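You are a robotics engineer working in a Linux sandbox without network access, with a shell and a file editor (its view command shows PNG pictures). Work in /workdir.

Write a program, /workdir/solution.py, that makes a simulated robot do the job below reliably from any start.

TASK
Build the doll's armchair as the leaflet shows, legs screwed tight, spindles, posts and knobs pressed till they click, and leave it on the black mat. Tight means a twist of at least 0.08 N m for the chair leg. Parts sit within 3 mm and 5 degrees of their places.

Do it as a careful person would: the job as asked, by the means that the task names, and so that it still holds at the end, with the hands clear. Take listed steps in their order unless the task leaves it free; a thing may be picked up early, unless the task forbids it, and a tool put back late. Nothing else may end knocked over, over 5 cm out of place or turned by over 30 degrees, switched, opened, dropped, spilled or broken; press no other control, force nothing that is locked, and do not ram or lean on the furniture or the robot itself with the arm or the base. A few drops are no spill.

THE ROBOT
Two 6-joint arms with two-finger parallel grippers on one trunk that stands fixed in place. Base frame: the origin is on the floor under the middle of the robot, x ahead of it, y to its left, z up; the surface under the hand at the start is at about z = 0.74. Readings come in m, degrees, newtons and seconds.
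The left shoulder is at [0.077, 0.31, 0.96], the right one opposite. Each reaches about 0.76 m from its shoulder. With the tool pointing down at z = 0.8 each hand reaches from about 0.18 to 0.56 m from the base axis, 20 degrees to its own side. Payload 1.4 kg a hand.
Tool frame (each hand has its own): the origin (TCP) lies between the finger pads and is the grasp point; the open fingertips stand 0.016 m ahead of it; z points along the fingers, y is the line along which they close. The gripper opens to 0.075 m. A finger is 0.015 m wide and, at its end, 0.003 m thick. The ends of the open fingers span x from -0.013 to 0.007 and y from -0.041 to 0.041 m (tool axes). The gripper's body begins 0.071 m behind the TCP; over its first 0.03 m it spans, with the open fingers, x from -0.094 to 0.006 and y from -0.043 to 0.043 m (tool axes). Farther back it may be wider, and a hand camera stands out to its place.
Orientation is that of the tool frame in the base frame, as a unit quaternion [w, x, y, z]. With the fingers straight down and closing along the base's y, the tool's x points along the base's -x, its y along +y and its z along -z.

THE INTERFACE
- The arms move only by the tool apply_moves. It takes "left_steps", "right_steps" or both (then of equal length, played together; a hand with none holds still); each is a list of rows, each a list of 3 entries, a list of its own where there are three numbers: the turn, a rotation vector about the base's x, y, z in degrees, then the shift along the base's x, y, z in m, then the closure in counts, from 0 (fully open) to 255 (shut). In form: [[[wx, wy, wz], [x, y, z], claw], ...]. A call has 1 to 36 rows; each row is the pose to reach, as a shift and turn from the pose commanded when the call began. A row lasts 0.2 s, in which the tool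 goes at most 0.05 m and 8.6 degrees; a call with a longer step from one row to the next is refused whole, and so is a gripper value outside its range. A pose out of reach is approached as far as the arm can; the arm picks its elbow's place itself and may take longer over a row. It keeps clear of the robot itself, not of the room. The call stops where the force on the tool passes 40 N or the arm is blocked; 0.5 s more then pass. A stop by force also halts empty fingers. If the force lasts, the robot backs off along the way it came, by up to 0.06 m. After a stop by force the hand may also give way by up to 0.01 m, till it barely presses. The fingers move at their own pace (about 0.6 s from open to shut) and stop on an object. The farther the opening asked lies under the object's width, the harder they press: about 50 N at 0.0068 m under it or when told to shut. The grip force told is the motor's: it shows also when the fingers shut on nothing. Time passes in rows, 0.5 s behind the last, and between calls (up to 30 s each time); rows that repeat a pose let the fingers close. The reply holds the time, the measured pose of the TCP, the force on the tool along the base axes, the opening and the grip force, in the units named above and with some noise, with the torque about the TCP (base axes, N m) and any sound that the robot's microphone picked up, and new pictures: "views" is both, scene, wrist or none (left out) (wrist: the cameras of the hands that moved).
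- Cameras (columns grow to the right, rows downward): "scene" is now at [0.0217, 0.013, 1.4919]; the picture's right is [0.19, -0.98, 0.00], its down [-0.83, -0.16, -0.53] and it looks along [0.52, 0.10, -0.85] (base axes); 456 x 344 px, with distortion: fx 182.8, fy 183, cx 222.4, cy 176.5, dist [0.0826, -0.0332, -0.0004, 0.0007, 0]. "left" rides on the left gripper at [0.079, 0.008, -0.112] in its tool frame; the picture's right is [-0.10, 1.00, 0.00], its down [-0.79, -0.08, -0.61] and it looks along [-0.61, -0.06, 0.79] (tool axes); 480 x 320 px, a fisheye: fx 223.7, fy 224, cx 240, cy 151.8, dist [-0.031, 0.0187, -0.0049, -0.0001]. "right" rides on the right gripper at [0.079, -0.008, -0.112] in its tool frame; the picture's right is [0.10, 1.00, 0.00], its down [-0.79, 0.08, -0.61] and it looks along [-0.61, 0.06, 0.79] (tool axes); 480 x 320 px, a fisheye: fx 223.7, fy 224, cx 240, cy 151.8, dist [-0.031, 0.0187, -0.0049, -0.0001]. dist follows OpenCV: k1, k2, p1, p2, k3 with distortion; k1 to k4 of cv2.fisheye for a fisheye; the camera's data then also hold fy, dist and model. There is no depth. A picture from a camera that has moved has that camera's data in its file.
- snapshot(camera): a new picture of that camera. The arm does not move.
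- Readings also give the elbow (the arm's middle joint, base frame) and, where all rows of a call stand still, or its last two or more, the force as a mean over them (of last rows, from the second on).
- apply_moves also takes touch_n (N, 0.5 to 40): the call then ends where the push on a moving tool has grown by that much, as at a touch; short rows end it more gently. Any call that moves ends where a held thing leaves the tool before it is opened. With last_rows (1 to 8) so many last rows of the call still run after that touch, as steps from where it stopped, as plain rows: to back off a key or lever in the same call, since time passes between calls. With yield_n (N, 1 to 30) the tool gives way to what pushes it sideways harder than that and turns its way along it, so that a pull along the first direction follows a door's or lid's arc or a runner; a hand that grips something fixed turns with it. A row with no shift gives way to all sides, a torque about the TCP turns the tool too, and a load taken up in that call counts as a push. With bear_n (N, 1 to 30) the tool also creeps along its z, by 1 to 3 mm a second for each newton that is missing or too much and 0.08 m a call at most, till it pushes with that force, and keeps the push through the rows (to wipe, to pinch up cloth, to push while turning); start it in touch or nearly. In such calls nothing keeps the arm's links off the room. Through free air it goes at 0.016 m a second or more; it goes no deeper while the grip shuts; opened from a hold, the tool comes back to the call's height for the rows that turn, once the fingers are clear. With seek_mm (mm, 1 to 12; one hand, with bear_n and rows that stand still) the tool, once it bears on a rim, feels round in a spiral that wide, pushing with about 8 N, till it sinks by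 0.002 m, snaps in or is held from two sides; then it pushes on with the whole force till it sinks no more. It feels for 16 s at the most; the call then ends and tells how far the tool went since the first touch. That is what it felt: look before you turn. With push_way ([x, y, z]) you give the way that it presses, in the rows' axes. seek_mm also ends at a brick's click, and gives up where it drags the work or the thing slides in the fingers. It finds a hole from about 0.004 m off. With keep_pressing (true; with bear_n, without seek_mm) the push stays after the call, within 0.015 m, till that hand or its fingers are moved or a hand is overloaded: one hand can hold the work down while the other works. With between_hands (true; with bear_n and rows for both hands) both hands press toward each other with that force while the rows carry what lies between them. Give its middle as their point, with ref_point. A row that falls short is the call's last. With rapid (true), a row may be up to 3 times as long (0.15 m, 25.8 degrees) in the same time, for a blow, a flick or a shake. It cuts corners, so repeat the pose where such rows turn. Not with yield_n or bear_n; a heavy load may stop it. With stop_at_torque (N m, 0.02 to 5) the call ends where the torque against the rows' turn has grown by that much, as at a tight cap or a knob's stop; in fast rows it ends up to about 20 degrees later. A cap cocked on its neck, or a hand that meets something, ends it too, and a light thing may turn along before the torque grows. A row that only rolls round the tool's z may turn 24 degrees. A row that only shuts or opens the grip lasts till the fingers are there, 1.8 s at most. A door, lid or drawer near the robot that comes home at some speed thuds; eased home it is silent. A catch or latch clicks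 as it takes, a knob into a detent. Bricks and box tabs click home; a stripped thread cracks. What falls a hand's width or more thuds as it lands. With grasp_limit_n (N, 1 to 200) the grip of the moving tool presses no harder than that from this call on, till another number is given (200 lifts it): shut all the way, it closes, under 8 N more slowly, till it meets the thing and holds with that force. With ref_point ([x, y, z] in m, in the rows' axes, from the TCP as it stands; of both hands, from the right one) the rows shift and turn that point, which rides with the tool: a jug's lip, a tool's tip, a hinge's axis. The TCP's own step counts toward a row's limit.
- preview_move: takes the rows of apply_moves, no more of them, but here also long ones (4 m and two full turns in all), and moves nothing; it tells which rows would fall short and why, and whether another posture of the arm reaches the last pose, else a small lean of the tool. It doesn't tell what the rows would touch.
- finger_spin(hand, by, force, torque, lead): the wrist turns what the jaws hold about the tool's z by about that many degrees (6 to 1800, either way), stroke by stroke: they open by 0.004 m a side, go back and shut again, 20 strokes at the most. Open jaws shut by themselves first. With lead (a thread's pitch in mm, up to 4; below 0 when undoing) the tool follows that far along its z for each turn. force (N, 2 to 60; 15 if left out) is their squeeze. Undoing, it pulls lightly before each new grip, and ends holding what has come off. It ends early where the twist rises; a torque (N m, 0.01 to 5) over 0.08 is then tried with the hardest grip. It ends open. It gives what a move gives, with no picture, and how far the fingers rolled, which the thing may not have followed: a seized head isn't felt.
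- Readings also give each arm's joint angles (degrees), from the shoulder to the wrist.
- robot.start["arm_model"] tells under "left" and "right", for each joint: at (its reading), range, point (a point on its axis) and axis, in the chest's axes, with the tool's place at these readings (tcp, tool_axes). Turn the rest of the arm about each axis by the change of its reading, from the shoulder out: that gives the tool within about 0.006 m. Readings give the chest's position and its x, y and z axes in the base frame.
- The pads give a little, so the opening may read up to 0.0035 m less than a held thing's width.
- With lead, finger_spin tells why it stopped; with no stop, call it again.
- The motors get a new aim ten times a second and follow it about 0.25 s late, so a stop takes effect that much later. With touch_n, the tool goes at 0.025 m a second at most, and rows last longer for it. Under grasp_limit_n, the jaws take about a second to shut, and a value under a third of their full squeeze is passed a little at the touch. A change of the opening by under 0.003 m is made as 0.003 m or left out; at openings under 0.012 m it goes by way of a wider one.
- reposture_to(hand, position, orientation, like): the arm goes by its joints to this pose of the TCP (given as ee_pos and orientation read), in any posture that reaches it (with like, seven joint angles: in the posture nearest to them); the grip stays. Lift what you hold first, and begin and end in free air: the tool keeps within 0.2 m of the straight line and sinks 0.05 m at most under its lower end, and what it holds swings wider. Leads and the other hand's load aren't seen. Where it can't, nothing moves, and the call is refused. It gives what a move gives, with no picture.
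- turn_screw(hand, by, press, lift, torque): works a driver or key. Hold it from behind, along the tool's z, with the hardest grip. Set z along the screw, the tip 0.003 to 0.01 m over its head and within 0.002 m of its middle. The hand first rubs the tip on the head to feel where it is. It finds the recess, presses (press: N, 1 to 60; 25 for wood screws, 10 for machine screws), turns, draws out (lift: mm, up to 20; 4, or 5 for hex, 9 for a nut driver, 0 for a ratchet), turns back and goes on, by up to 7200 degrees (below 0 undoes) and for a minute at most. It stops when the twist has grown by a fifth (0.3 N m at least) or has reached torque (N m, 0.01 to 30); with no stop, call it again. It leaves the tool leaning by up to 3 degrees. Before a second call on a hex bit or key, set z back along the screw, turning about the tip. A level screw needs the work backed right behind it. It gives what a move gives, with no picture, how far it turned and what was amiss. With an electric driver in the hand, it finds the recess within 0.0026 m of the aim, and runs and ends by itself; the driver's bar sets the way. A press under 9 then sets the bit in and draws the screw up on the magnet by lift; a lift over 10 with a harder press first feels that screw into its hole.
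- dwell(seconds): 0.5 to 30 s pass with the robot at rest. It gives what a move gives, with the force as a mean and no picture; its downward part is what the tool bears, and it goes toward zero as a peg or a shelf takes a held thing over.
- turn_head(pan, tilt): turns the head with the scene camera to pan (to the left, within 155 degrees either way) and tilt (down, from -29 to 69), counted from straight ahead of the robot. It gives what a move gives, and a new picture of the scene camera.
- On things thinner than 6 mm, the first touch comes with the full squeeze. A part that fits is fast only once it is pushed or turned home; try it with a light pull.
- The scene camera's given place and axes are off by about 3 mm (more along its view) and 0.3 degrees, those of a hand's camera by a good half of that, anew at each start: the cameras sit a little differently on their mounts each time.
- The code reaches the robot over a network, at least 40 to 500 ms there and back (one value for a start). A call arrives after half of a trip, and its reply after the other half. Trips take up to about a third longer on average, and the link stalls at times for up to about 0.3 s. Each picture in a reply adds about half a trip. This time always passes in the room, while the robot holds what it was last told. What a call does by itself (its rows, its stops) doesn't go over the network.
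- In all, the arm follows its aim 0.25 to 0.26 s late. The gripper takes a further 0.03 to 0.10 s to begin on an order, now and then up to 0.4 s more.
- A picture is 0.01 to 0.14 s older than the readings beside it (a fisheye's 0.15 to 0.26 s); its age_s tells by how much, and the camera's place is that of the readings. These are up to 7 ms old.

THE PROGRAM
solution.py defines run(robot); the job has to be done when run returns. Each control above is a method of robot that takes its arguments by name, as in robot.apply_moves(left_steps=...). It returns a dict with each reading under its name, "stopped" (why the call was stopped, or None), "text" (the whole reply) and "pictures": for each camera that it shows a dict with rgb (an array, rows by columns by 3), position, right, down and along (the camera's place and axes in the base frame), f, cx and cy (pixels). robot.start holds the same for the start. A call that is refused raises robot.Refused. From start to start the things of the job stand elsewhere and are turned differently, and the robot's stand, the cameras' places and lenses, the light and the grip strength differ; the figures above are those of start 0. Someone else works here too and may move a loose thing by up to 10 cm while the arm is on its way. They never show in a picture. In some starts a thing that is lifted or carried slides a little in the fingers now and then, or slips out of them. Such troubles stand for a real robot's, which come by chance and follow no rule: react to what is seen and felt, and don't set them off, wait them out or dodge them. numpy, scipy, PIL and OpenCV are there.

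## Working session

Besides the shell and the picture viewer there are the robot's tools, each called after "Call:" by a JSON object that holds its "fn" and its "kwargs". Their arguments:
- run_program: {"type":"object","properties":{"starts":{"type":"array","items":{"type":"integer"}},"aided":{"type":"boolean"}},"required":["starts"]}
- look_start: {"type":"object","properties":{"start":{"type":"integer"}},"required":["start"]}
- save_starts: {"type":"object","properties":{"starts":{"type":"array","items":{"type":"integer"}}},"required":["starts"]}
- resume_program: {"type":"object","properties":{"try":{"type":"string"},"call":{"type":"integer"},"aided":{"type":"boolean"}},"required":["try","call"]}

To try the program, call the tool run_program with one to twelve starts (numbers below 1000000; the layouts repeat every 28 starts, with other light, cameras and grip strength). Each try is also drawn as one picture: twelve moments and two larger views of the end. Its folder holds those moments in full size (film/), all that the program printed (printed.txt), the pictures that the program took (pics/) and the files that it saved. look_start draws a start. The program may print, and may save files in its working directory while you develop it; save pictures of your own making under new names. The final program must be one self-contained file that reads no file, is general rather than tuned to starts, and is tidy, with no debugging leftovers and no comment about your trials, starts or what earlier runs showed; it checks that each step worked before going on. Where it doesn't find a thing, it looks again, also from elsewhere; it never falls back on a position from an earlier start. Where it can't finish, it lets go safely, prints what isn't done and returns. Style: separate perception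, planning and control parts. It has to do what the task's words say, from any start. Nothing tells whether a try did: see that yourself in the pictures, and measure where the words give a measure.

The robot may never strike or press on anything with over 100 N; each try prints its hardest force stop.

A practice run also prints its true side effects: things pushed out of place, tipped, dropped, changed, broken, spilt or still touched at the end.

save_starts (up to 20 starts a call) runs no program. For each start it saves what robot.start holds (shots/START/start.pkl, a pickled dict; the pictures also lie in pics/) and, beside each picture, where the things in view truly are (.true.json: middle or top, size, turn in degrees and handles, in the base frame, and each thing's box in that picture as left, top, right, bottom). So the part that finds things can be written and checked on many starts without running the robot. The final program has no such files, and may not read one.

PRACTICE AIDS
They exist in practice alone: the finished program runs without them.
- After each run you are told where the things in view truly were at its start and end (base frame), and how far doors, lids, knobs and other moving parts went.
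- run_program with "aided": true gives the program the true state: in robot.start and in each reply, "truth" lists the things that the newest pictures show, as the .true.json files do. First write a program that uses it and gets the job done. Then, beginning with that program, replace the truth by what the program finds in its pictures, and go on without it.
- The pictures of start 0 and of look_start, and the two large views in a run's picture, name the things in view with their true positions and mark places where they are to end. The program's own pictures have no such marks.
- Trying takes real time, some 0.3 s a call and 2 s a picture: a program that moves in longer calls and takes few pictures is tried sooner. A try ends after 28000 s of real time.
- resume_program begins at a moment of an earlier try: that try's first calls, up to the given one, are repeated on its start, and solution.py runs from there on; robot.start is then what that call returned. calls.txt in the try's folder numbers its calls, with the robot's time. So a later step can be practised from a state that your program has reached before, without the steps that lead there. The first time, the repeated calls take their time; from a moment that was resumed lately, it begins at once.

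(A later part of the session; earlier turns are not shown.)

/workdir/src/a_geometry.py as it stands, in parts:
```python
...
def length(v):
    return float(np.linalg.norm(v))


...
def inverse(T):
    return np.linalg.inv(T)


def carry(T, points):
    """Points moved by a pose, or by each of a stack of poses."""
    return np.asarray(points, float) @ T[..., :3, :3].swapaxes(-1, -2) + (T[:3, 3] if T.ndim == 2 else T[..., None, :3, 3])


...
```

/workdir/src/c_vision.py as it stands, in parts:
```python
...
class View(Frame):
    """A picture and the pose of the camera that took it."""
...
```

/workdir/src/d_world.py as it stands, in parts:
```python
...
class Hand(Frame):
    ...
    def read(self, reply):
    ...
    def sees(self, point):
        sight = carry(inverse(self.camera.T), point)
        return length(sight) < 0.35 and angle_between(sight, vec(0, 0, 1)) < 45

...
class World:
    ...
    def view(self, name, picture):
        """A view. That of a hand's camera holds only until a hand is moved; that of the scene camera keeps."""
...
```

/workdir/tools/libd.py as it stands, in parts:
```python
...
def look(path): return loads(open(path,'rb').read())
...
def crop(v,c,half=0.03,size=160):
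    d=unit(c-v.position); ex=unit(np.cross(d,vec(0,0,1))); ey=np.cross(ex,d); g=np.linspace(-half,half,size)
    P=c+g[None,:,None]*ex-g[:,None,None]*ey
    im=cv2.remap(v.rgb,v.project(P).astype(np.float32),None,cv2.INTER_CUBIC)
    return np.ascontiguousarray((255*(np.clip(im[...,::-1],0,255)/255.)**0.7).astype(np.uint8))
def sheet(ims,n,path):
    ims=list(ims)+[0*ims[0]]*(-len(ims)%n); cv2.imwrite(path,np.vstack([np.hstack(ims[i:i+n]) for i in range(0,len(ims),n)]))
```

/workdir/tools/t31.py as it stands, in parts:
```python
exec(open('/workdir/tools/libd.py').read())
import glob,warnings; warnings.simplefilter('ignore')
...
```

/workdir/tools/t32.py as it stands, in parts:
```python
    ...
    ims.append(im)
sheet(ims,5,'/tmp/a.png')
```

View /workdir/runs/014_start10/film.png

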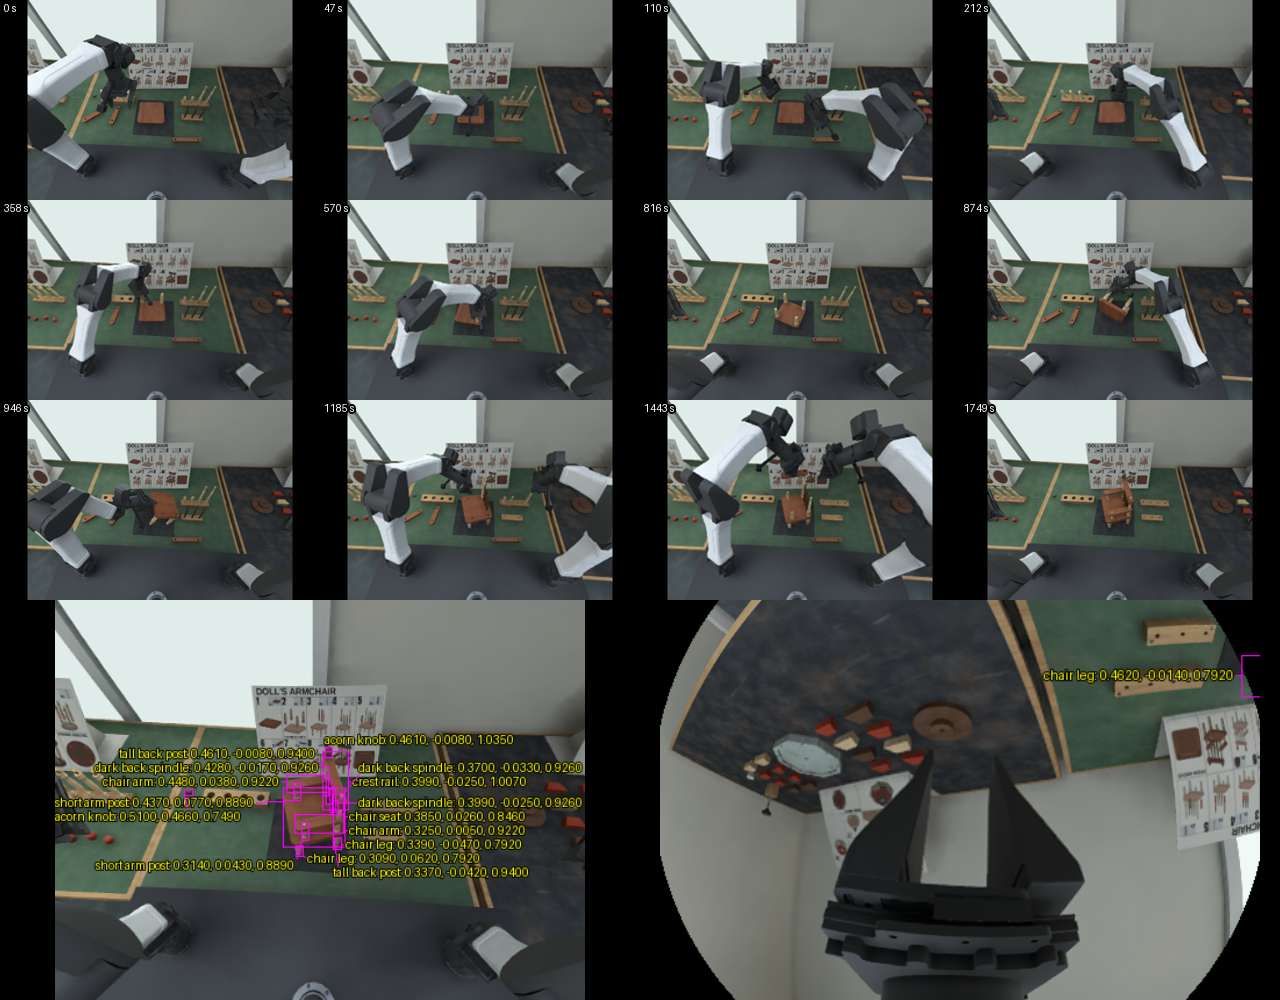

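```bash
cd /workdir; for s in 0 8 10 18; do echo "== $s"; grep -a "crest" runs/014_start$s/printed.txt | grep -a "identify\|took\|mounted\|put down" | cut -c1-150; done; cat tools/libd.py | head -60
```

```text
== 0
[28 62s w73] identify 0.94 crest loose [ 0.248 -0.086  0.753] x-9 z[0. 0. 1.]
[794 1842s w2582] ##  took right  crest held [ 0.249 -0.088  0.753] x-9 z[-0. -0.  1.] lean 40 w 19.2
[803 1866s w2626] identify 0.98 crest loose [ 0.254 -0.073  0.753] x-15 z[0. 0. 1.]
[812 1889s w2657] ##  took right  crest held [ 0.254 -0.075  0.753] x-15 z[-0. -0.  1.] lean 49 w 19.4
[833 1929s w2765] CHECKPOINT ## mounted crest
== 8
[28 62s w86] identify 0.98 crest loose [ 0.364 -0.295  0.753] x78 z[0. 0. 1.]
[792 1828s w2571] ##  took right  crest held [ 0.364 -0.295  0.753] x77 z[-0. -0.  1.] lean 1 w 19.2
[800 1851s w2615] ##  put down crest loose [ 0.288 -0.281  0.753] x-150 z[0. 0. 1.]
[802 1855s w2625] identify 0.99 crest loose [ 0.288 -0.281  0.753] x30 z[0. 0. 1.]
[811 1878s w2663] ##  took right  crest held [ 0.29  -0.28   0.753] x30 z[-0.  0.  1.] lean 1 w 19.2
[819 1899s w2704] ##  put down crest loose [ 0.287 -0.28   0.753] x-30 z[0. 0. 1.]
[821 1903s w2712] identify 0.99 crest loose [ 0.288 -0.28   0.753] x-30 z[0. 0. 1.]
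[829 1922s w2737] ##  took right  crest held [ 0.289 -0.281  0.753] x-30 z[-0. -0.  1.] lean 40 w 19.2
[851 1971s w2828] CHECKPOINT ## mounted crest
== 10
[28 61s w78] identify 0.95 crest loose [ 0.244 -0.155  0.753] x3 z[0. 0. 1.]
[733 1558s w2229] ##  took right  crest held [ 0.246 -0.155  0.753] x3 z[-0. -0.  1.] lean 30 w 19.2
[755 1605s w2340] CHECKPOINT ## mounted crest
== 18
[28 71s w84] identify 0.97 crest loose [ 0.223 -0.046  0.753] x12 z[0. 0. 1.]
[713 1884s w2548] ##  took right  crest held [ 0.221 -0.046  0.753] x12 z[ 0. -0.  1.] lean 40 w 19.3
[738 1944s w2692] CHECKPOINT ## mounted crest
exec(open('/workdir/tools/lib.py').read())
_src=open('/workdir/tools/dbg.py').read()
exec(_src[:_src.index('STANDARD =')]); exec(_src[_src.index('def overlay'):_src.index('def checkpoint')])
def look(path): return loads(open(path,'rb').read())
def oldlook(f):
    w,pics,subj=look(f)
    for p in w.parts:
        p.shapes=SHAPES[p.name]
        if not hasattr(p,'turned'): p.turned,p.tight=0,False
    for h in w.hands: h.things=h.body(h,h.q,h.width)
    return w,pics,subj
def crop(v,c,half=0.03,size=160):
    d=unit(c-v.position); ex=unit(np.cross(d,vec(0,0,1))); ey=np.cross(ex,d); g=np.linspace(-half,half,size)
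    P=c+g[None,:,None]*ex-g[:,None,None]*ey
    im=cv2.remap(v.rgb,v.project(P).astype(np.float32),None,cv2.INTER_CUBIC)
    return np.ascontiguousarray((255*(np.clip(im[...,::-1],0,255)/255.)**0.7).astype(np.uint8))
def sheet(ims,n,path):
    ims=list(ims)+[0*ims[0]]*(-len(ims)%n); cv2.imwrite(path,np.vstack([np.hstack(ims[i:i+n]) for i in range(0,len(ims),n)]))
```

```bash
cd /workdir; export OMP_NUM_THREADS=1; cat > tools/t50.py <<'E'
exec(open('/workdir/tools/libd.py').read())
import glob,sys
ims=[]
for s,lo in ((0,790),(8,785),(10,725),(18,705)):
    row=[]
    for f in sorted(glob.glob(f'runs/014_start{s}/look/*.pkl')):
        n=int(f[-8:-4])
        if n<lo: continue
        w,pics,subj=look(f)
        c=[p for p in w.parts if p.name=='crest'][0]
        for name,pic in pics.items():
            if name=='scene': continue
            h=[h for h in w.hands if h.side==name][0]
            v=View(pic,h.camera) if 0 else w.view(name,pic) if hasattr(w,'view') else None
            d=carry(inverse(c.T),v.position)
            if not h.sees(c.middle) or length(d)>0.3 or abs(d[0])/length(d)<0.5: continue
            im=crop(v,c.middle,0.07,200)
            cv2.putText(im,f"{s}:{n} {'FRONT' if d[0]<0 else 'BACK'} {c.state}",(2,12),0,0.42,(0,255,255),1)
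            row.append((d[0]<0,im))
    fr=[i for b,i in row if b]; bk=[i for b,i in row if not b]
    pick=lambda l:[l[i] for i in np.linspace(0,len(l)-1,3).astype(int)] if l else [np.zeros((200,200,3),np.uint8)]*3
    ims+=pick(fr)+pick(bk)
sheet(ims,6,'/tmp/a.png')
E
grep -n "def view\|def views\|View(" src/*.py | head; python3 tools/t50.py
```

```text
src/c_vision.py:11:class View(Frame):
src/d_world.py:203:    def view(self, name, picture):
src/d_world.py:206:            view = View(picture, np.eye(4), parent=self.head)
src/d_world.py:209:            view = View(picture, np.eye(4), parent=self.hands[name == "right"].camera)
src/f_grasping.py:230:def viewpoint(world, hand, point, others=None, distance=0.2, across=None, part=None):
src/h2_finding.py:90:    def views_of_bench(self, part):
```

```bash
cd /workdir; cat src/d_world.py
```

```text
# ======================================================================================
# Perception: what the program believes about its hands, the workplace and the parts.
# ======================================================================================

BACKLASH = vec(0.13, 0.06, 0.06, 0.1, 0.1, 0.08)
FOUND = 0.45


def widen(doubt, more):
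    return np.linalg.cholesky(doubt @ doubt.T + more @ more.T + 1e-14 * np.eye(6))


class Misreading:
    """A Kalman filter for how far a hand truly is from where its motors read it, as a twist in the tool's axes."""

    LOCAL = spread(tilt=0.25, yaw=0.25, xy=0.0012, z=0.0012)
    RANGE = 25.0

    def __init__(self, linkage):
        self.linkage, self.last = linkage, vec(0, 30, 90, 30, 0, 0)
        self.mean = np.zeros(self.features(self.last).shape[1])
        self.covariance = np.eye(len(self.mean))

    def features(self, q):
        T, J, angle = self.linkage.tool(q), self.linkage.jacobian(q), np.radians(q)
        to_tool = np.kron(np.eye(2), T[:3, :3].T)
        per_degree = np.radians(to_tool @ J)
        of_base = np.block([[np.eye(3), np.zeros((3, 3))], [np.cross(np.eye(3), origin(T) - self.linkage.foot).T, np.eye(3)]])
        waves = [0.6 + 0 * q, 0.6 * np.sin(angle), 0.6 * np.cos(angle), 0.25 * np.sin(2 * angle), 0.25 * np.cos(2 * angle), 1.2 * J[5]]
        return np.hstack([self.LOCAL, spread(2.5, 2.5, 0.002, 0.002), to_tool @ of_base @ spread(0.3, 0.4, 0.003, 0.002)]
                         + [per_degree * wave for wave in waves])

    def _moved_to(self, q):
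        kept = np.ones(len(self.mean))
        kept[:6] = 0.97 * math.exp(-length(q - self.last) / self.RANGE)
        return kept * self.mean, np.outer(kept, kept) * self.covariance + np.diag(1 - kept ** 2)

    def expected(self, q):
        """The twist at these joint angles, and the root of its covariance."""
        H, (mean, covariance) = self.features(q), self._moved_to(q)
        return H @ mean, np.linalg.cholesky(H @ covariance @ H.T)

    def learn(self, q, twist, doubt):
        """Take over what a picture made of the expected twist."""
        H, (mean, covariance) = self.features(q), self._moved_to(q)
        before = H @ covariance @ H.T
        gain = covariance @ H.T @ np.linalg.inv(before)
        self.mean = mean + gain @ (twist - H @ mean)
        self.covariance = covariance - gain @ (before - doubt @ doubt.T) @ gain.T
        self.last = q


class Hand(Frame):
    """An arm and its gripper. The frame is the true pose of the tool."""

    def __init__(self, side, reply):
        super().__init__(np.eye(4))
        self.side, self.linkage = side, Linkage(side)
        self.misreading = Misreading(self.linkage)
        self.held = self.q = None
        self.read(reply)
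        mount = inverse(self.reading) @ View.reported(reply["pictures"][side])
        self.camera = Frame(mount, spread(0.2, 0.2, 0.0018, 0.0018), self)

    def read(self, reply):
        quaternion = np.roll(reply[self.side + "_orientation"], -1)
        motors = self.linkage.joints(pose(reply[self.side + "_ee_pos"], Rotation.from_quat(quaternion).as_matrix()))
        self.q = motors if self.q is None else np.clip(self.q, motors - BACKLASH, motors + BACKLASH)
        self.reading = self.linkage.tool(self.q)
        self.width = reply[self.side + "_gripper_width"]
        self.force = vec(reply.get(self.side + "_mean force", reply[self.side + "_wrist_force"]))
        self.torque = vec(reply[self.side + "_ft_torque"])
        twist, self.doubt = self.misreading.expected(self.q)
        self.local = self.reading @ pose_of(twist)
        self.things = self.body(self, self.q, self.width)

    def body(self, tool, q, width):
        """The fingers, the housing, the camera's case and the links, for a tool frame and its joint angles."""
        frames = self.linkage.links(q)
        things = [Thing("finger", shapes, shift(y=sign * width / 2), parent=tool) for sign, shapes in FINGERS.items()]
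        things += [Thing("housing", HOUSING, np.eye(4), parent=tool), Thing("camera", CAMERA, np.eye(4), parent=tool)]
        return things + [Thing("link", shapes, frames[joint] @ place) for joint, place, shapes in LINKS]

    def body_at(self, T, width):
        return self.body(Frame(T), self.rough_joints(T), width)

    def sees(self, point):
        sight = carry(inverse(self.camera.T), point)
        return length(sight) < 0.35 and angle_between(sight, vec(0, 0, 1)) < 45

    def learn(self):
        self.misreading.learn(self.q, twist_of(inverse(self.reading) @ self.local), self.doubt)

    def error_at(self, q):
        return pose_of(self.misreading.expected(q)[0])

    def rough_joints(self, T):
        """About what the joints read when the tool is truly at this pose, or at each of a stack."""
        return self.linkage.joints(T @ inverse(self.error_at(vec(0, 30, 90, 30, 0, 0))))

    def joints_for(self, T):
        q = self.rough_joints(T)
        for _ in range(2):
            if np.isnan(q).any():
                break
            q = self.linkage.joints(T @ inverse(self.error_at(q)))
        return q


class Part(Thing):
    """A part of the kit. Its state is unseen, racked, loose, held or mounted; it is done once it is fast in its place."""

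    def __init__(self, name, local=None, parent=None, state="unseen"):
        super().__init__(name, SHAPES[name], np.eye(4) if local is None else local, np.zeros((6, 6)), parent)
        self.state = state
        self.turned, self.done, self.taken_from, self.grip = 0.0, False, None, None

    @property
    def middle(self):
        return carry(self.T, self.shapes[0].centre)

    @property
    def lengthwise(self):
        return np.eye(3)[np.ptp(self.shapes[0].probes[:, :3], axis=0).argmax()]

    @property
    def pins(self):
        """The points at which the part meets the chair, in its own axes."""
        return vec([shape.centre for shape in self.shapes if isinstance(shape, Hole) and shape.normal[2] < 0] or [(0, 0, 0)])

    def doubt_on_bench(self, **sizes):
        return seen_from(pose(-self.middle) @ self.T, spread(**sizes))

    def drift(self):
        """How the part may have moved unseen since the last picture."""
        if self.state == "held":
            turned = 4.0 if self.name == "knob" else 1.0 if self.name == "seat" else 0.35
            return seen_from(self.local, np.diag(np.r_[np.radians([turned, max(turned, 1.0), turned]), 0.0008, 0.0002, 0.0008]))
        if self.state == "loose":
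            return self.doubt_on_bench(tilt=0.1, yaw=1.0, xy=0.0015, z=0.0002)
        return spread(tilt=0.4, xy=0.0004, z=0.0002)


class World:
    def __init__(self, reply):
        self.hands = [Hand(side, reply) for side in ("left", "right")]
        self.station = Frame(shift(z=TABLE))
        self.head = None
        self.mat, self.bench, self.border = (Thing(name, shapes, np.eye(4), parent=self.station) for name, shapes in
                                             (("mat", MAT), ("bench", BENCH), ("border", BENCH_BORDER)))
        self.leaflet = Thing("leaflet", LEAFLET, shift(0.17), parent=self.station)
        self.pedestal = Thing("pedestal", PEDESTAL, np.eye(4))
        self.racks, self.parts = [], [Part(name) for name in ("seat", "arm", "arm", "crest", "knob", "knob")]
        self.chair = self.parts[0]
        for middle, (depth, width, height), foot, pitch, rods in RACKS:
            rack = Thing("rack", [Board(oblong(depth, width), 0, height, "rack")], shift(*millimetres(middle)), parent=self.station)
            self.racks.append(rack)
            self.parts += [Part(name, pose(millimetres(0, pitch * (i - (len(rods) - 1) / 2), foot)), rack, "racked")
                           for i, name in enumerate(rods)]

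    def other(self, hand):
        return self.hands[hand is self.hands[0]]

    def assembly(self, part):
        """A part and all that is mounted on it."""
        return [other for other in self.parts if part in other.lineage()]

    def balls(self, part):
        """Balls that stand for a part and all that is mounted on it, in its own axes."""
        return np.vstack([carry_probes(inverse(part.T) @ other.T, other.probes) for other in self.assembly(part)])

    def hand_for(self, name):
        """The hand on the side where the spare parts of a kind are."""
        sides = [part.position[1] for part in self.parts if part.name == name and part.state in ("racked", "loose")]
        return self.hands[bool(sum(sides) < 0)]

    def occupant(self, seating):
        """The part that is in a place on the chair, home or not; None if there is none."""
        for part in self.parts:
            if part.name == seating.name and part.state in ("held", "mounted"):
                offset = carry(inverse(self.chair.T @ seating.pose), part.position)
                if length(offset[:2]) < 0.012 and offset[2] < seating.mouths[0] - 0.003:
                    return part
        return None

    def surroundings(self):
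        fixtures = [self.mat, self.bench, self.border, self.leaflet, self.pedestal] + self.racks
        return fixtures + [part for part in self.parts if part.state != "unseen"]

    def foreseen(self):
        """The world as it may be near the end: the racks are empty, and the chair stands anywhere on the mat."""
        later, chair = copy.copy(self), Part("seat", self.station.T, state="loose")
        chair.shapes = CHAIR_ROOM
        later.parts = [chair] + [part for part in self.parts[1:] if part.state == "loose"]
        return later

    def scene(self, view):
        """All that may show in a view."""
        return self.surroundings() + view.bodies

    def view(self, name, picture):
        """A view. That of a hand's camera holds only until a hand is moved; that of the scene camera keeps."""
        if name == "scene":
            view = View(picture, np.eye(4), parent=self.head)
            view.bodies = [thing for hand in self.hands for thing in hand.body(Frame(hand.T), hand.q, hand.width)]
        else:
            view = View(picture, np.eye(4), parent=self.hands[name == "right"].camera)
            view.bodies = [thing for hand in self.hands for thing in hand.things if (thing.name, hand.side) != ("camera", name)]
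        return view

    def match(self, views, hands, subjects):
        """Fit hands and parts to views. The workplace and the racked rods are the landmarks."""
        matched = [self.mat, self.bench] + self.racks + [part for part in self.parts if part.state == "racked"]
        matched += [part for part in self.parts if part not in matched and any(s in part.lineage() for s in subjects)]
        return fit(hands + subjects, [(view, matched, self.scene(view)) for view in views])

    def track(self, pictures, subjects=(), least=FOUND):
        """Bring the hands and these parts up to date with new pictures. Gives the parts that are not about where they were."""
        views, subjects = [self.view(name, picture) for name, picture in pictures.items()], list(subjects)
        hands = [hand for hand in self.hands if any(hand in frame.lineage() for frame in views + subjects)]
        priors = [(frame, frame.local, frame.doubt) for frame in hands + subjects]
        missing = []
        for boldness in (1, 6, 0):
            for frame, local, doubt in priors:
                frame.local = local
                frame.doubt = doubt if frame in hands else widen(doubt, frame.drift() * (boldness if frame in missing else 1))
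            sought = [part for part in subjects if boldness or part not in missing]
            outlines = self.match(views, hands, sought)
            if boldness:
                missing = [part for part in sought if share_found(outlines, self.assembly(part)) < least]
            if not missing:
                break
        for hand in hands:
            hand.learn()
        return missing

    def calibrate(self, hand, picture):
        """Find how a camera sits on its hand, from the fingers in its picture."""
        view = self.view(hand.side, picture)
        tips = [Thing("finger", finger.shapes[:2], finger.local, parent=hand) for finger in hand.things[:2]]
        return fit([hand.camera], [(view, tips, self.scene(view))])

    def survey(self, picture):
        """Find the workplace and the leaflet in a picture of the scene camera. Tells whether that worked."""
        self.head = Frame(View.reported(picture), spread(0.3, 0.3, 0.003, 0.005))
        view = self.view("scene", picture)
        self.station.local, self.station.doubt = pose(find_mat(view)), spread(yaw=2, xy=0.008)
        landmarks = [self.mat, self.bench] + self.racks + [part for part in self.parts if part.state == "racked"]
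        found = fit([self.head, self.station], [(view, landmarks, self.scene(view))], 4)[0].support()[0] > 0.5
        tried = []
        for y, yaw in itertools.product((-0.08, 0, 0.08), (-9, 9)):
            self.leaflet.local, self.leaflet.doubt = shift(0.215, y) @ turn(z=yaw), spread(yaw=5, xy=0.03)
            outline = fit([self.leaflet], [(view, [self.leaflet], self.scene(view))], 4)[0]
            tried.append((np.prod(outline.support()), self.leaflet.local))
        self.leaflet.local = max(tried, key=lambda trial: trial[0])[1]
        return found

    def evidence(self, view, part):
        scene = [thing for thing in self.scene(view) if thing not in self.assembly(part)]
        return Evidence(view, scene, part.shapes[0], TABLE + 0.01)

    def is_gone(self, part, view):
        """Whether a view shows bare bench where a loose part is believed to lie."""
        return self.evidence(view, part).likeness(part.shapes[0], part.T[None])[0] < -0.3

    def on_bench(self, points, margin=0.0):
        local = carry(inverse(self.station.T), points)[..., :2]
        return ((local > BENCH_SPAN[0] + margin) & (local < BENCH_SPAN[1] - margin)).all(-1)

    def bench_spots(self):
        """Points all over the bench in front of the leaflet at which a small part may lie."""
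        spots = carry(self.station.T, [(x, y, 0.01) for x in np.arange(-0.21, 0.3, 0.015) for y in np.arange(-0.465, 0.47, 0.015)])
        free = np.min([thing.clearance(spots) for thing in self.surroundings()], axis=0) > 0.007
        behind, beside, _ = carry(inverse(self.leaflet.T), spots).T
        return spots[free & ((behind < 0) | (np.abs(beside) > 0.22))]

    def floor_at(self, point):
        return MAT_TOP if np.abs(carry(inverse(self.station.T), point)[:2]).max() < MAT_SIDE / 2 else TABLE

    def stands_on_mat(self):
        feet = carry(inverse(self.station.T) @ self.chair.T, millimetres([(x, y, -118) for x, y in STUDS]))
        return self.chair.T[2, 2] > 0.99 and np.abs(feet[:, :2]).max() < MAT_SIDE / 2 - 0.005

    def guesses(self, part, evidence, near=None, within=1.0):
        """The likeliest ways for a part to lie where a view shows its material."""
        shape, found = part.shapes[0], []
        others = self.racks + [other for other in self.parts if other.state != "unseen" and part not in other.lineage()]
        for rank, rest in enumerate(self.rests(part)):
            spots = evidence.view.on_level(evidence.pixels, TABLE + carry(rest, shape.centre)[2])
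            spots = spots[self.on_bench(spots) & (near is None or np.linalg.norm((spots - near)[:, :2], axis=1) < within)]
            pitch = max(0.003, shape.radius / 18)
            spots = spots[np.unique(np.round(spots / pitch), axis=0, return_index=True)[1]]
            spots = spots[np.min([other.clearance(spots) for other in others], axis=0) > 0.005]
            yaws = turns(2, np.arange(0, 180, 7.5 if shape.radius > 0.02 else 45))
            for some in np.array_split(spots, 1 + len(spots) // 100) if len(spots) else []:
                poses = (np.array([shift(x, y, self.floor_at((x, y, 0))) for x, y, _ in some])[:, None] @ yaws @ rest).reshape(-1, 4, 4)
                scores = evidence.likeness(shape, poses) - 0.02 * rank - 0.1 * ~self.on_bench(origin(poses), 0.025)
                found += [(scores[i], poses[i]) for i in np.argsort(-scores)[:2]]
        return sorted(found, key=lambda guess: -guess[0])

    def candidates(self, part, view, near=None, within=1.0):
        """Poses at distinct places where a view seems to show a part, the likeliest first."""
        found, middle = [], part.shapes[0].centre
        for score, T in self.guesses(part, self.evidence(view, part), near, within):
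            if score > 0.3 and all(length(carry(T, middle) - carry(other, middle)) > 0.018 for other in found):
                found.append(T)
        return found

    def identify(self, part, view, guesses):
        """Try the ways in which a part may lie about some guessed poses, and keep the one that suits the view best.

        Gives the share of its outline that is found then.
        """
        shape, tried = part.shapes[0], []
        sizes = np.ptp(shape.probes[:, :3], axis=0)
        step, doubt = (180, 4) if sizes.max() > 2 * np.median(sizes) else (90, 4) if shape.radius > 0.02 else (30, 10)
        part.state = "loose"
        for guess, (rank, rest) in itertools.product(guesses, enumerate(self.rests(part))):
            middle, along = carry(guess, shape.centre), heading(rest[:3, :3] @ part.lengthwise)
            for yaw in heading(guess[:3, :3] @ part.lengthwise) + np.arange(0, 360, 360 if upright_turning(part, rest) else step):
                stand = Frame(shift(*middle[:2], self.floor_at(middle)) @ turn(z=yaw), spread(yaw=doubt, xy=0.005))
                stand.doubt[3, 3] *= 2.5 if step == 180 else 1
                part.parent, part.local = stand, turn(z=-along) @ rest
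                share, count = fit([stand], [(view, self.assembly(part), self.scene(view))], 4)[0].support()
                tried.append(((share - 0.5 - 0.03 * (rank > 0)) * count, share * count / (count + 2), part.T))
        _, share, part.local = max(tried, key=lambda trial: trial[0])
        part.parent = None
        part.doubt = part.drift()
        return share

    def choose_pose(self, part, pictures, guesses, doubt):
        """Try guesses at a part's pose in its parent's axes, and keep the one that suits the pictures best. Gives the share found."""
        views, tried = [self.view(name, picture) for name, picture in pictures.items()], []
        for part.local in guesses:
            part.doubt = seen_from(part.local, doubt)
            tried.append((share_found(self.match(views, [], [part]), [part]), part.local))
        share, part.local = max(tried, key=lambda trial: trial[0])
        part.doubt = part.drift()
        return share

    def rests(self, part):
        """The ways in which a part can lie; the chair has more of them once it has its legs."""
        count = len(self.assembly(part))
        if count < 5:
            return RESTS[part.name]
        attitudes = [np.eye(4)] + [turn(x=180), *[turn(x=180 - SIDE_ANGLE) @ turn(z=yaw) for yaw in range(0, 360, 90)]] * (count == 5)
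        return [resting(self.balls(part), part.shapes[0].centre, T) for T in attitudes]


def upright_turning(part, T):
    return isinstance(part.shapes[0], Turning) and abs(T[2, 2]) > 0.9
```

View /tmp/a.png

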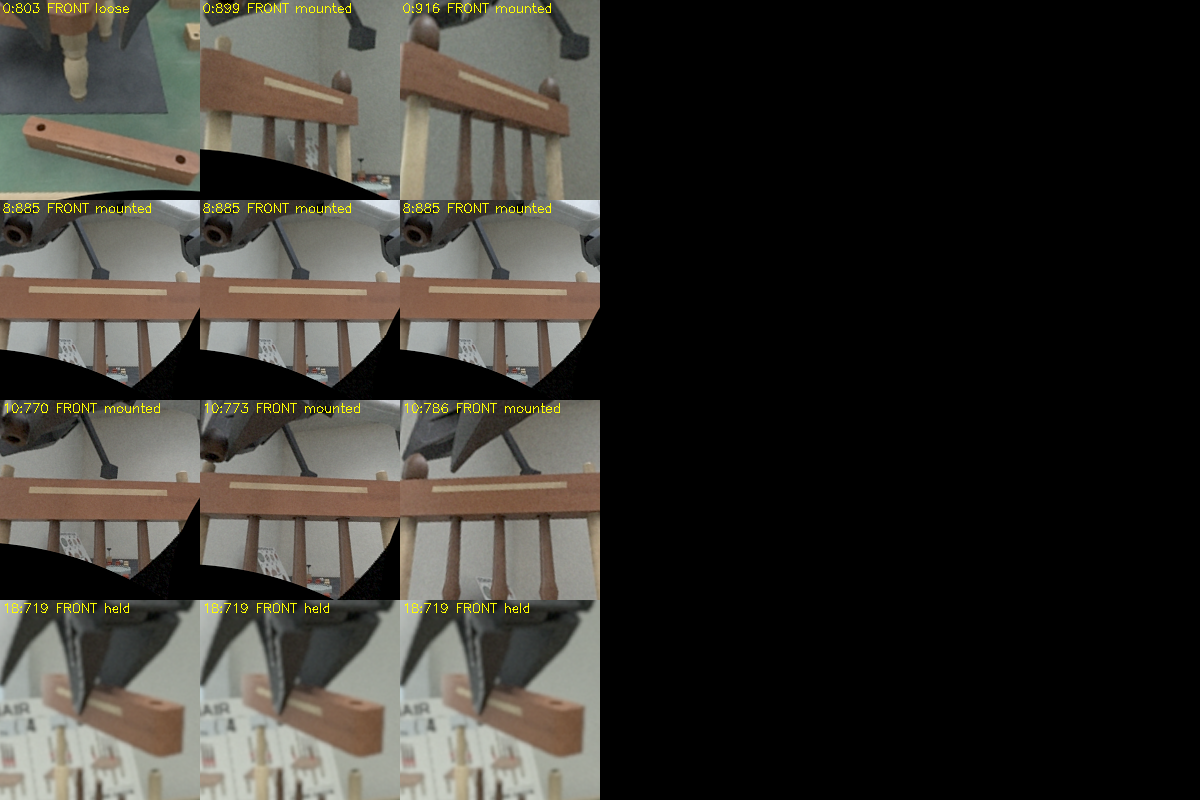

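```bash
cd /workdir; export OMP_NUM_THREADS=1; ls runs/014_start8/look | grep -a "^07[89]\|^08[0-2]" | tr '\n' ' '; python3 - <<'E'
import cv2,numpy as np,glob
fs=['runs/014_start8/look/0028_crest.jpg','runs/014_start8/look/0802_crest.jpg','runs/014_start8/look/0821_crest.jpg']
ims=[cv2.resize(cv2.imread(f),(720,480)) for f in fs]
cv2.imwrite('/tmp/a.png',np.hstack(ims[:2]))
E
cat src/h2_finding.py
```

```text
0783.jpg 0783.pkl 0786.jpg 0786.pkl 0788.jpg 0788.pkl 0795.jpg 0795.pkl 0802.jpg 0802.pkl 0802_crest.jpg 0805.jpg 0805.pkl 0807.jpg 0807.pkl 0814.jpg 0814.pkl 0821.jpg 0821.pkl 0821_crest.jpg 0824.jpg 0824.pkl 0826.jpg 0826.pkl 

# ======================================================================================
# Control: searching for the workplace and for the parts.
# ======================================================================================

RECOGNISED = 0.66
HEAD_POSES = [(0, 55), (-15, 62), (15, 48)]


class Finder(Skills):
    def scene_view(self):
        return self.world.view("scene", self.rig.pictures("scene")["scene"])

    def survey(self):
        """Find the workplace, how the cameras sit on the hands, and how far off the hands' readings are."""
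        world, rig = self.world, self.rig
        for hand in world.hands:
            rig.sweep(hand, [hand.joints_for(parking(hand))], 0.04)
        heads = iter(HEAD_POSES)
        while not world.survey(rig.pictures("scene")["scene"]):
            pan, tilt = next(heads, (None, None))
            if pan is None:
                raise Stuck("the workplace is not found")
            rig.call("turn_head", pan=pan, tilt=tilt)
        self.spot_chair()
        middle = world.station.position
        for hand in world.hands:
            for opening in (FULL_OPENING, 0.025):
                rig.set_opening(hand, opening)
                world.calibrate(hand, rig.pictures(hand.side)[hand.side])
            side = hand.linkage.sign
            for T in (tool_pose((middle[0] - 0.1, middle[1] + 0.15 * side, 0.97), -15 * side, 15),
                      tool_pose((middle[0] - 0.08, middle[1] + 0.03 * side, 0.9), -30 * side, 25)):
                self.travel(hand, T)
                self.look([hand.side])
            self.park(hand)

    def recognise(self, part, view, guesses, least=RECOGNISED):
        """Whether a view shows a part, and no other of the same wood, about one of these poses. If not, the old belief stays."""
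        belief = part.state, part.parent, part.local, part.doubt
        alike = {other.name: other for other in self.world.parts
                 if other.state == "unseen" and other.name != part.name and other.shapes[0].material == part.shapes[0].material}
        for other in alike.values() if guesses and part is not self.chair else []:
            part.state = "unseen"
            rivals = self.world.candidates(other, view, carry(guesses[0], part.shapes[0].centre), 0.03)[:1]
            least = max(least, self.world.identify(other, view, rivals) if rivals else 0)
            other.state = "unseen"
        if guesses and self.world.identify(part, view, guesses) > least:
            return True
        part.state, part.parent, part.local, part.doubt = belief
        return False

    def spot_chair(self):
        """Find roughly where the chair is, without moving a hand."""
        view = self.scene_view()
        return self.recognise(self.chair, view, self.world.candidates(self.chair, view)[:2], FOUND)

    def peer(self, point, distance, across=None, part=None):
        """Bring a free hand's camera to where it sees a point well. Gives that hand, or None."""
        for hand in sorted(self.world.hands, key=lambda hand: length(point - hand.linkage.foot)):
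            T = None if hand.held else viewpoint(self.world, hand, point, None, distance, across, part)
            if T is not None:
                with contextlib.suppress(NoWay):
                    self.travel(hand, T)
                    return hand
        return None

    def close_view(self, point, distance, across=None, part=None):
        hand = self.peer(point, distance, across, part)
        if hand is None:
            return None
        pictures = self.rig.pictures(hand.side)
        self.world.track(pictures)
        return self.world.view(hand.side, pictures[hand.side])

    def inspect(self, part, guess):
        """Look closely at where a part seems to lie, until it is seen from its side. Tells whether it is there."""
        shape, seen = part.shapes[0], False
        for _ in range(3):
            point = carry(guess, shape.centre)
            view = self.close_view(point, 0.13 + shape.radius, guess[:3, :3] @ part.lengthwise, part)
            if view is None or not self.recognise(part, view, self.world.candidates(part, view, point, 0.04)[:1]):
                break
            guess, seen = part.T, True
            if abs(unit(point - view.position) @ guess[:3, :3] @ part.lengthwise) < 0.55:
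                break
        return seen

    def views_of_bench(self, part):
        """Ever more views to search for a part in: from the head, and then from the hands, until all of the bench is shown.

        The hands look first at what is hidden from the head, and near where the part was last or where its like lie.
        """
        alike = [other.position for other in self.world.parts if other.name == part.name and other.state == "loose"]
        near = part.middle if part.taken_from is not None else alike[0] if alike else self.world.station.position
        for hand in self.world.hands:
            if not hand.held:
                self.park(hand)
        view, spots = self.scene_view(), self.world.bench_spots()
        spots = spots[np.argsort(np.linalg.norm((spots - near)[:, :2], axis=1) + 0.35 * view.bares(spots - (0, 0, 0.005), self.world.scene(view)))]
        yield view
        while len(spots):
            view, distances = self.close_view(spots[0], 0.22), np.linalg.norm(spots - spots[0], axis=1)
            if view is None:
                spots = spots[distances > 0.04]
                continue
            shown = view.bares(spots - (0, 0, 0.005), self.world.scene(view)) & (np.linalg.norm(spots - view.position, axis=1) < 0.38)
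            spots = spots[~shown & (distances > 0.02)]
            yield view

    def search(self, part, views):
        """Inspect the places where some views seem to show a part. Tells whether it was found."""
        tried = []
        for view in views:
            for guess in self.world.candidates(part, view)[:3]:
                point = carry(guess, part.shapes[0].centre)
                if sum(length(point - other) < 0.015 for other in tried) < 2:
                    tried.append(point)
                    if self.inspect(part, guess):
                        return True
        return False

    def find(self, part):
        if not self.search(part, self.views_of_bench(part)):
            raise Stuck(f"the {part.name} is not found")

    def find_loose_parts(self, thoroughly=False):
        """Look for the parts that have not been seen, and for those that have gone from where they lay."""
        for hand in self.world.hands:
            self.park(hand)
        view = self.scene_view()
        for part in sorted(self.world.parts, key=lambda part: -np.ptp(part.shapes[0].probes[:, :3], axis=0).prod()):
            if part is not self.chair and part.state == "loose" and self.world.is_gone(part, view):
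                part.state, part.taken_from = "unseen", part.T
            if part.state == "unseen" and not self.search(part, [view]) and (thoroughly or part.name != "knob"):
                self.search(part, self.views_of_bench(part))

    def find_in_hand(self, part):
        """Find how a part has slid and swung between the fingers."""
        hand = part.parent
        self.post_watcher(hand, part.middle, [])
        guesses = [turn(y=angle) @ part.local for angle in (0, 15, -15, 30, -30, 50, -50, 75, -75)]
        doubt = np.diag(np.r_[np.radians([3, 6, 3]), 0.006, 0.0005, 0.006])
        self.world.choose_pose(part, self.rig.pictures(*self.eyes(hand, part.middle)), guesses, doubt)

    def is_in_place(self, part):
        """Whether a part that was missed in its rack or on the chair is there after all, seen from another side."""
        nearest = min(self.world.hands, key=lambda hand: length(hand.position - part.middle))
        hand = self.peer(part.middle, 0.2, part.middle - nearest.camera.position, part)
        parts = [part, self.chair] if part.state == "mounted" else [part]
        return hand is not None and part not in self.world.track(self.rig.pictures(hand.side), parts)

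    def find_again(self, part):
        if part.state == "held":
            self.find_in_hand(part)
        elif part is self.chair:
            self.inspect(part, part.T) or self.find(part)
        elif not (self.inspect(part, part.T) if part.state == "loose" else part.state != "unseen" and self.is_in_place(part)):
            part.attach(None)
            part.state, part.turned, part.done, part.taken_from = "unseen", 0.0, False, part.T
            self.find(part)
```

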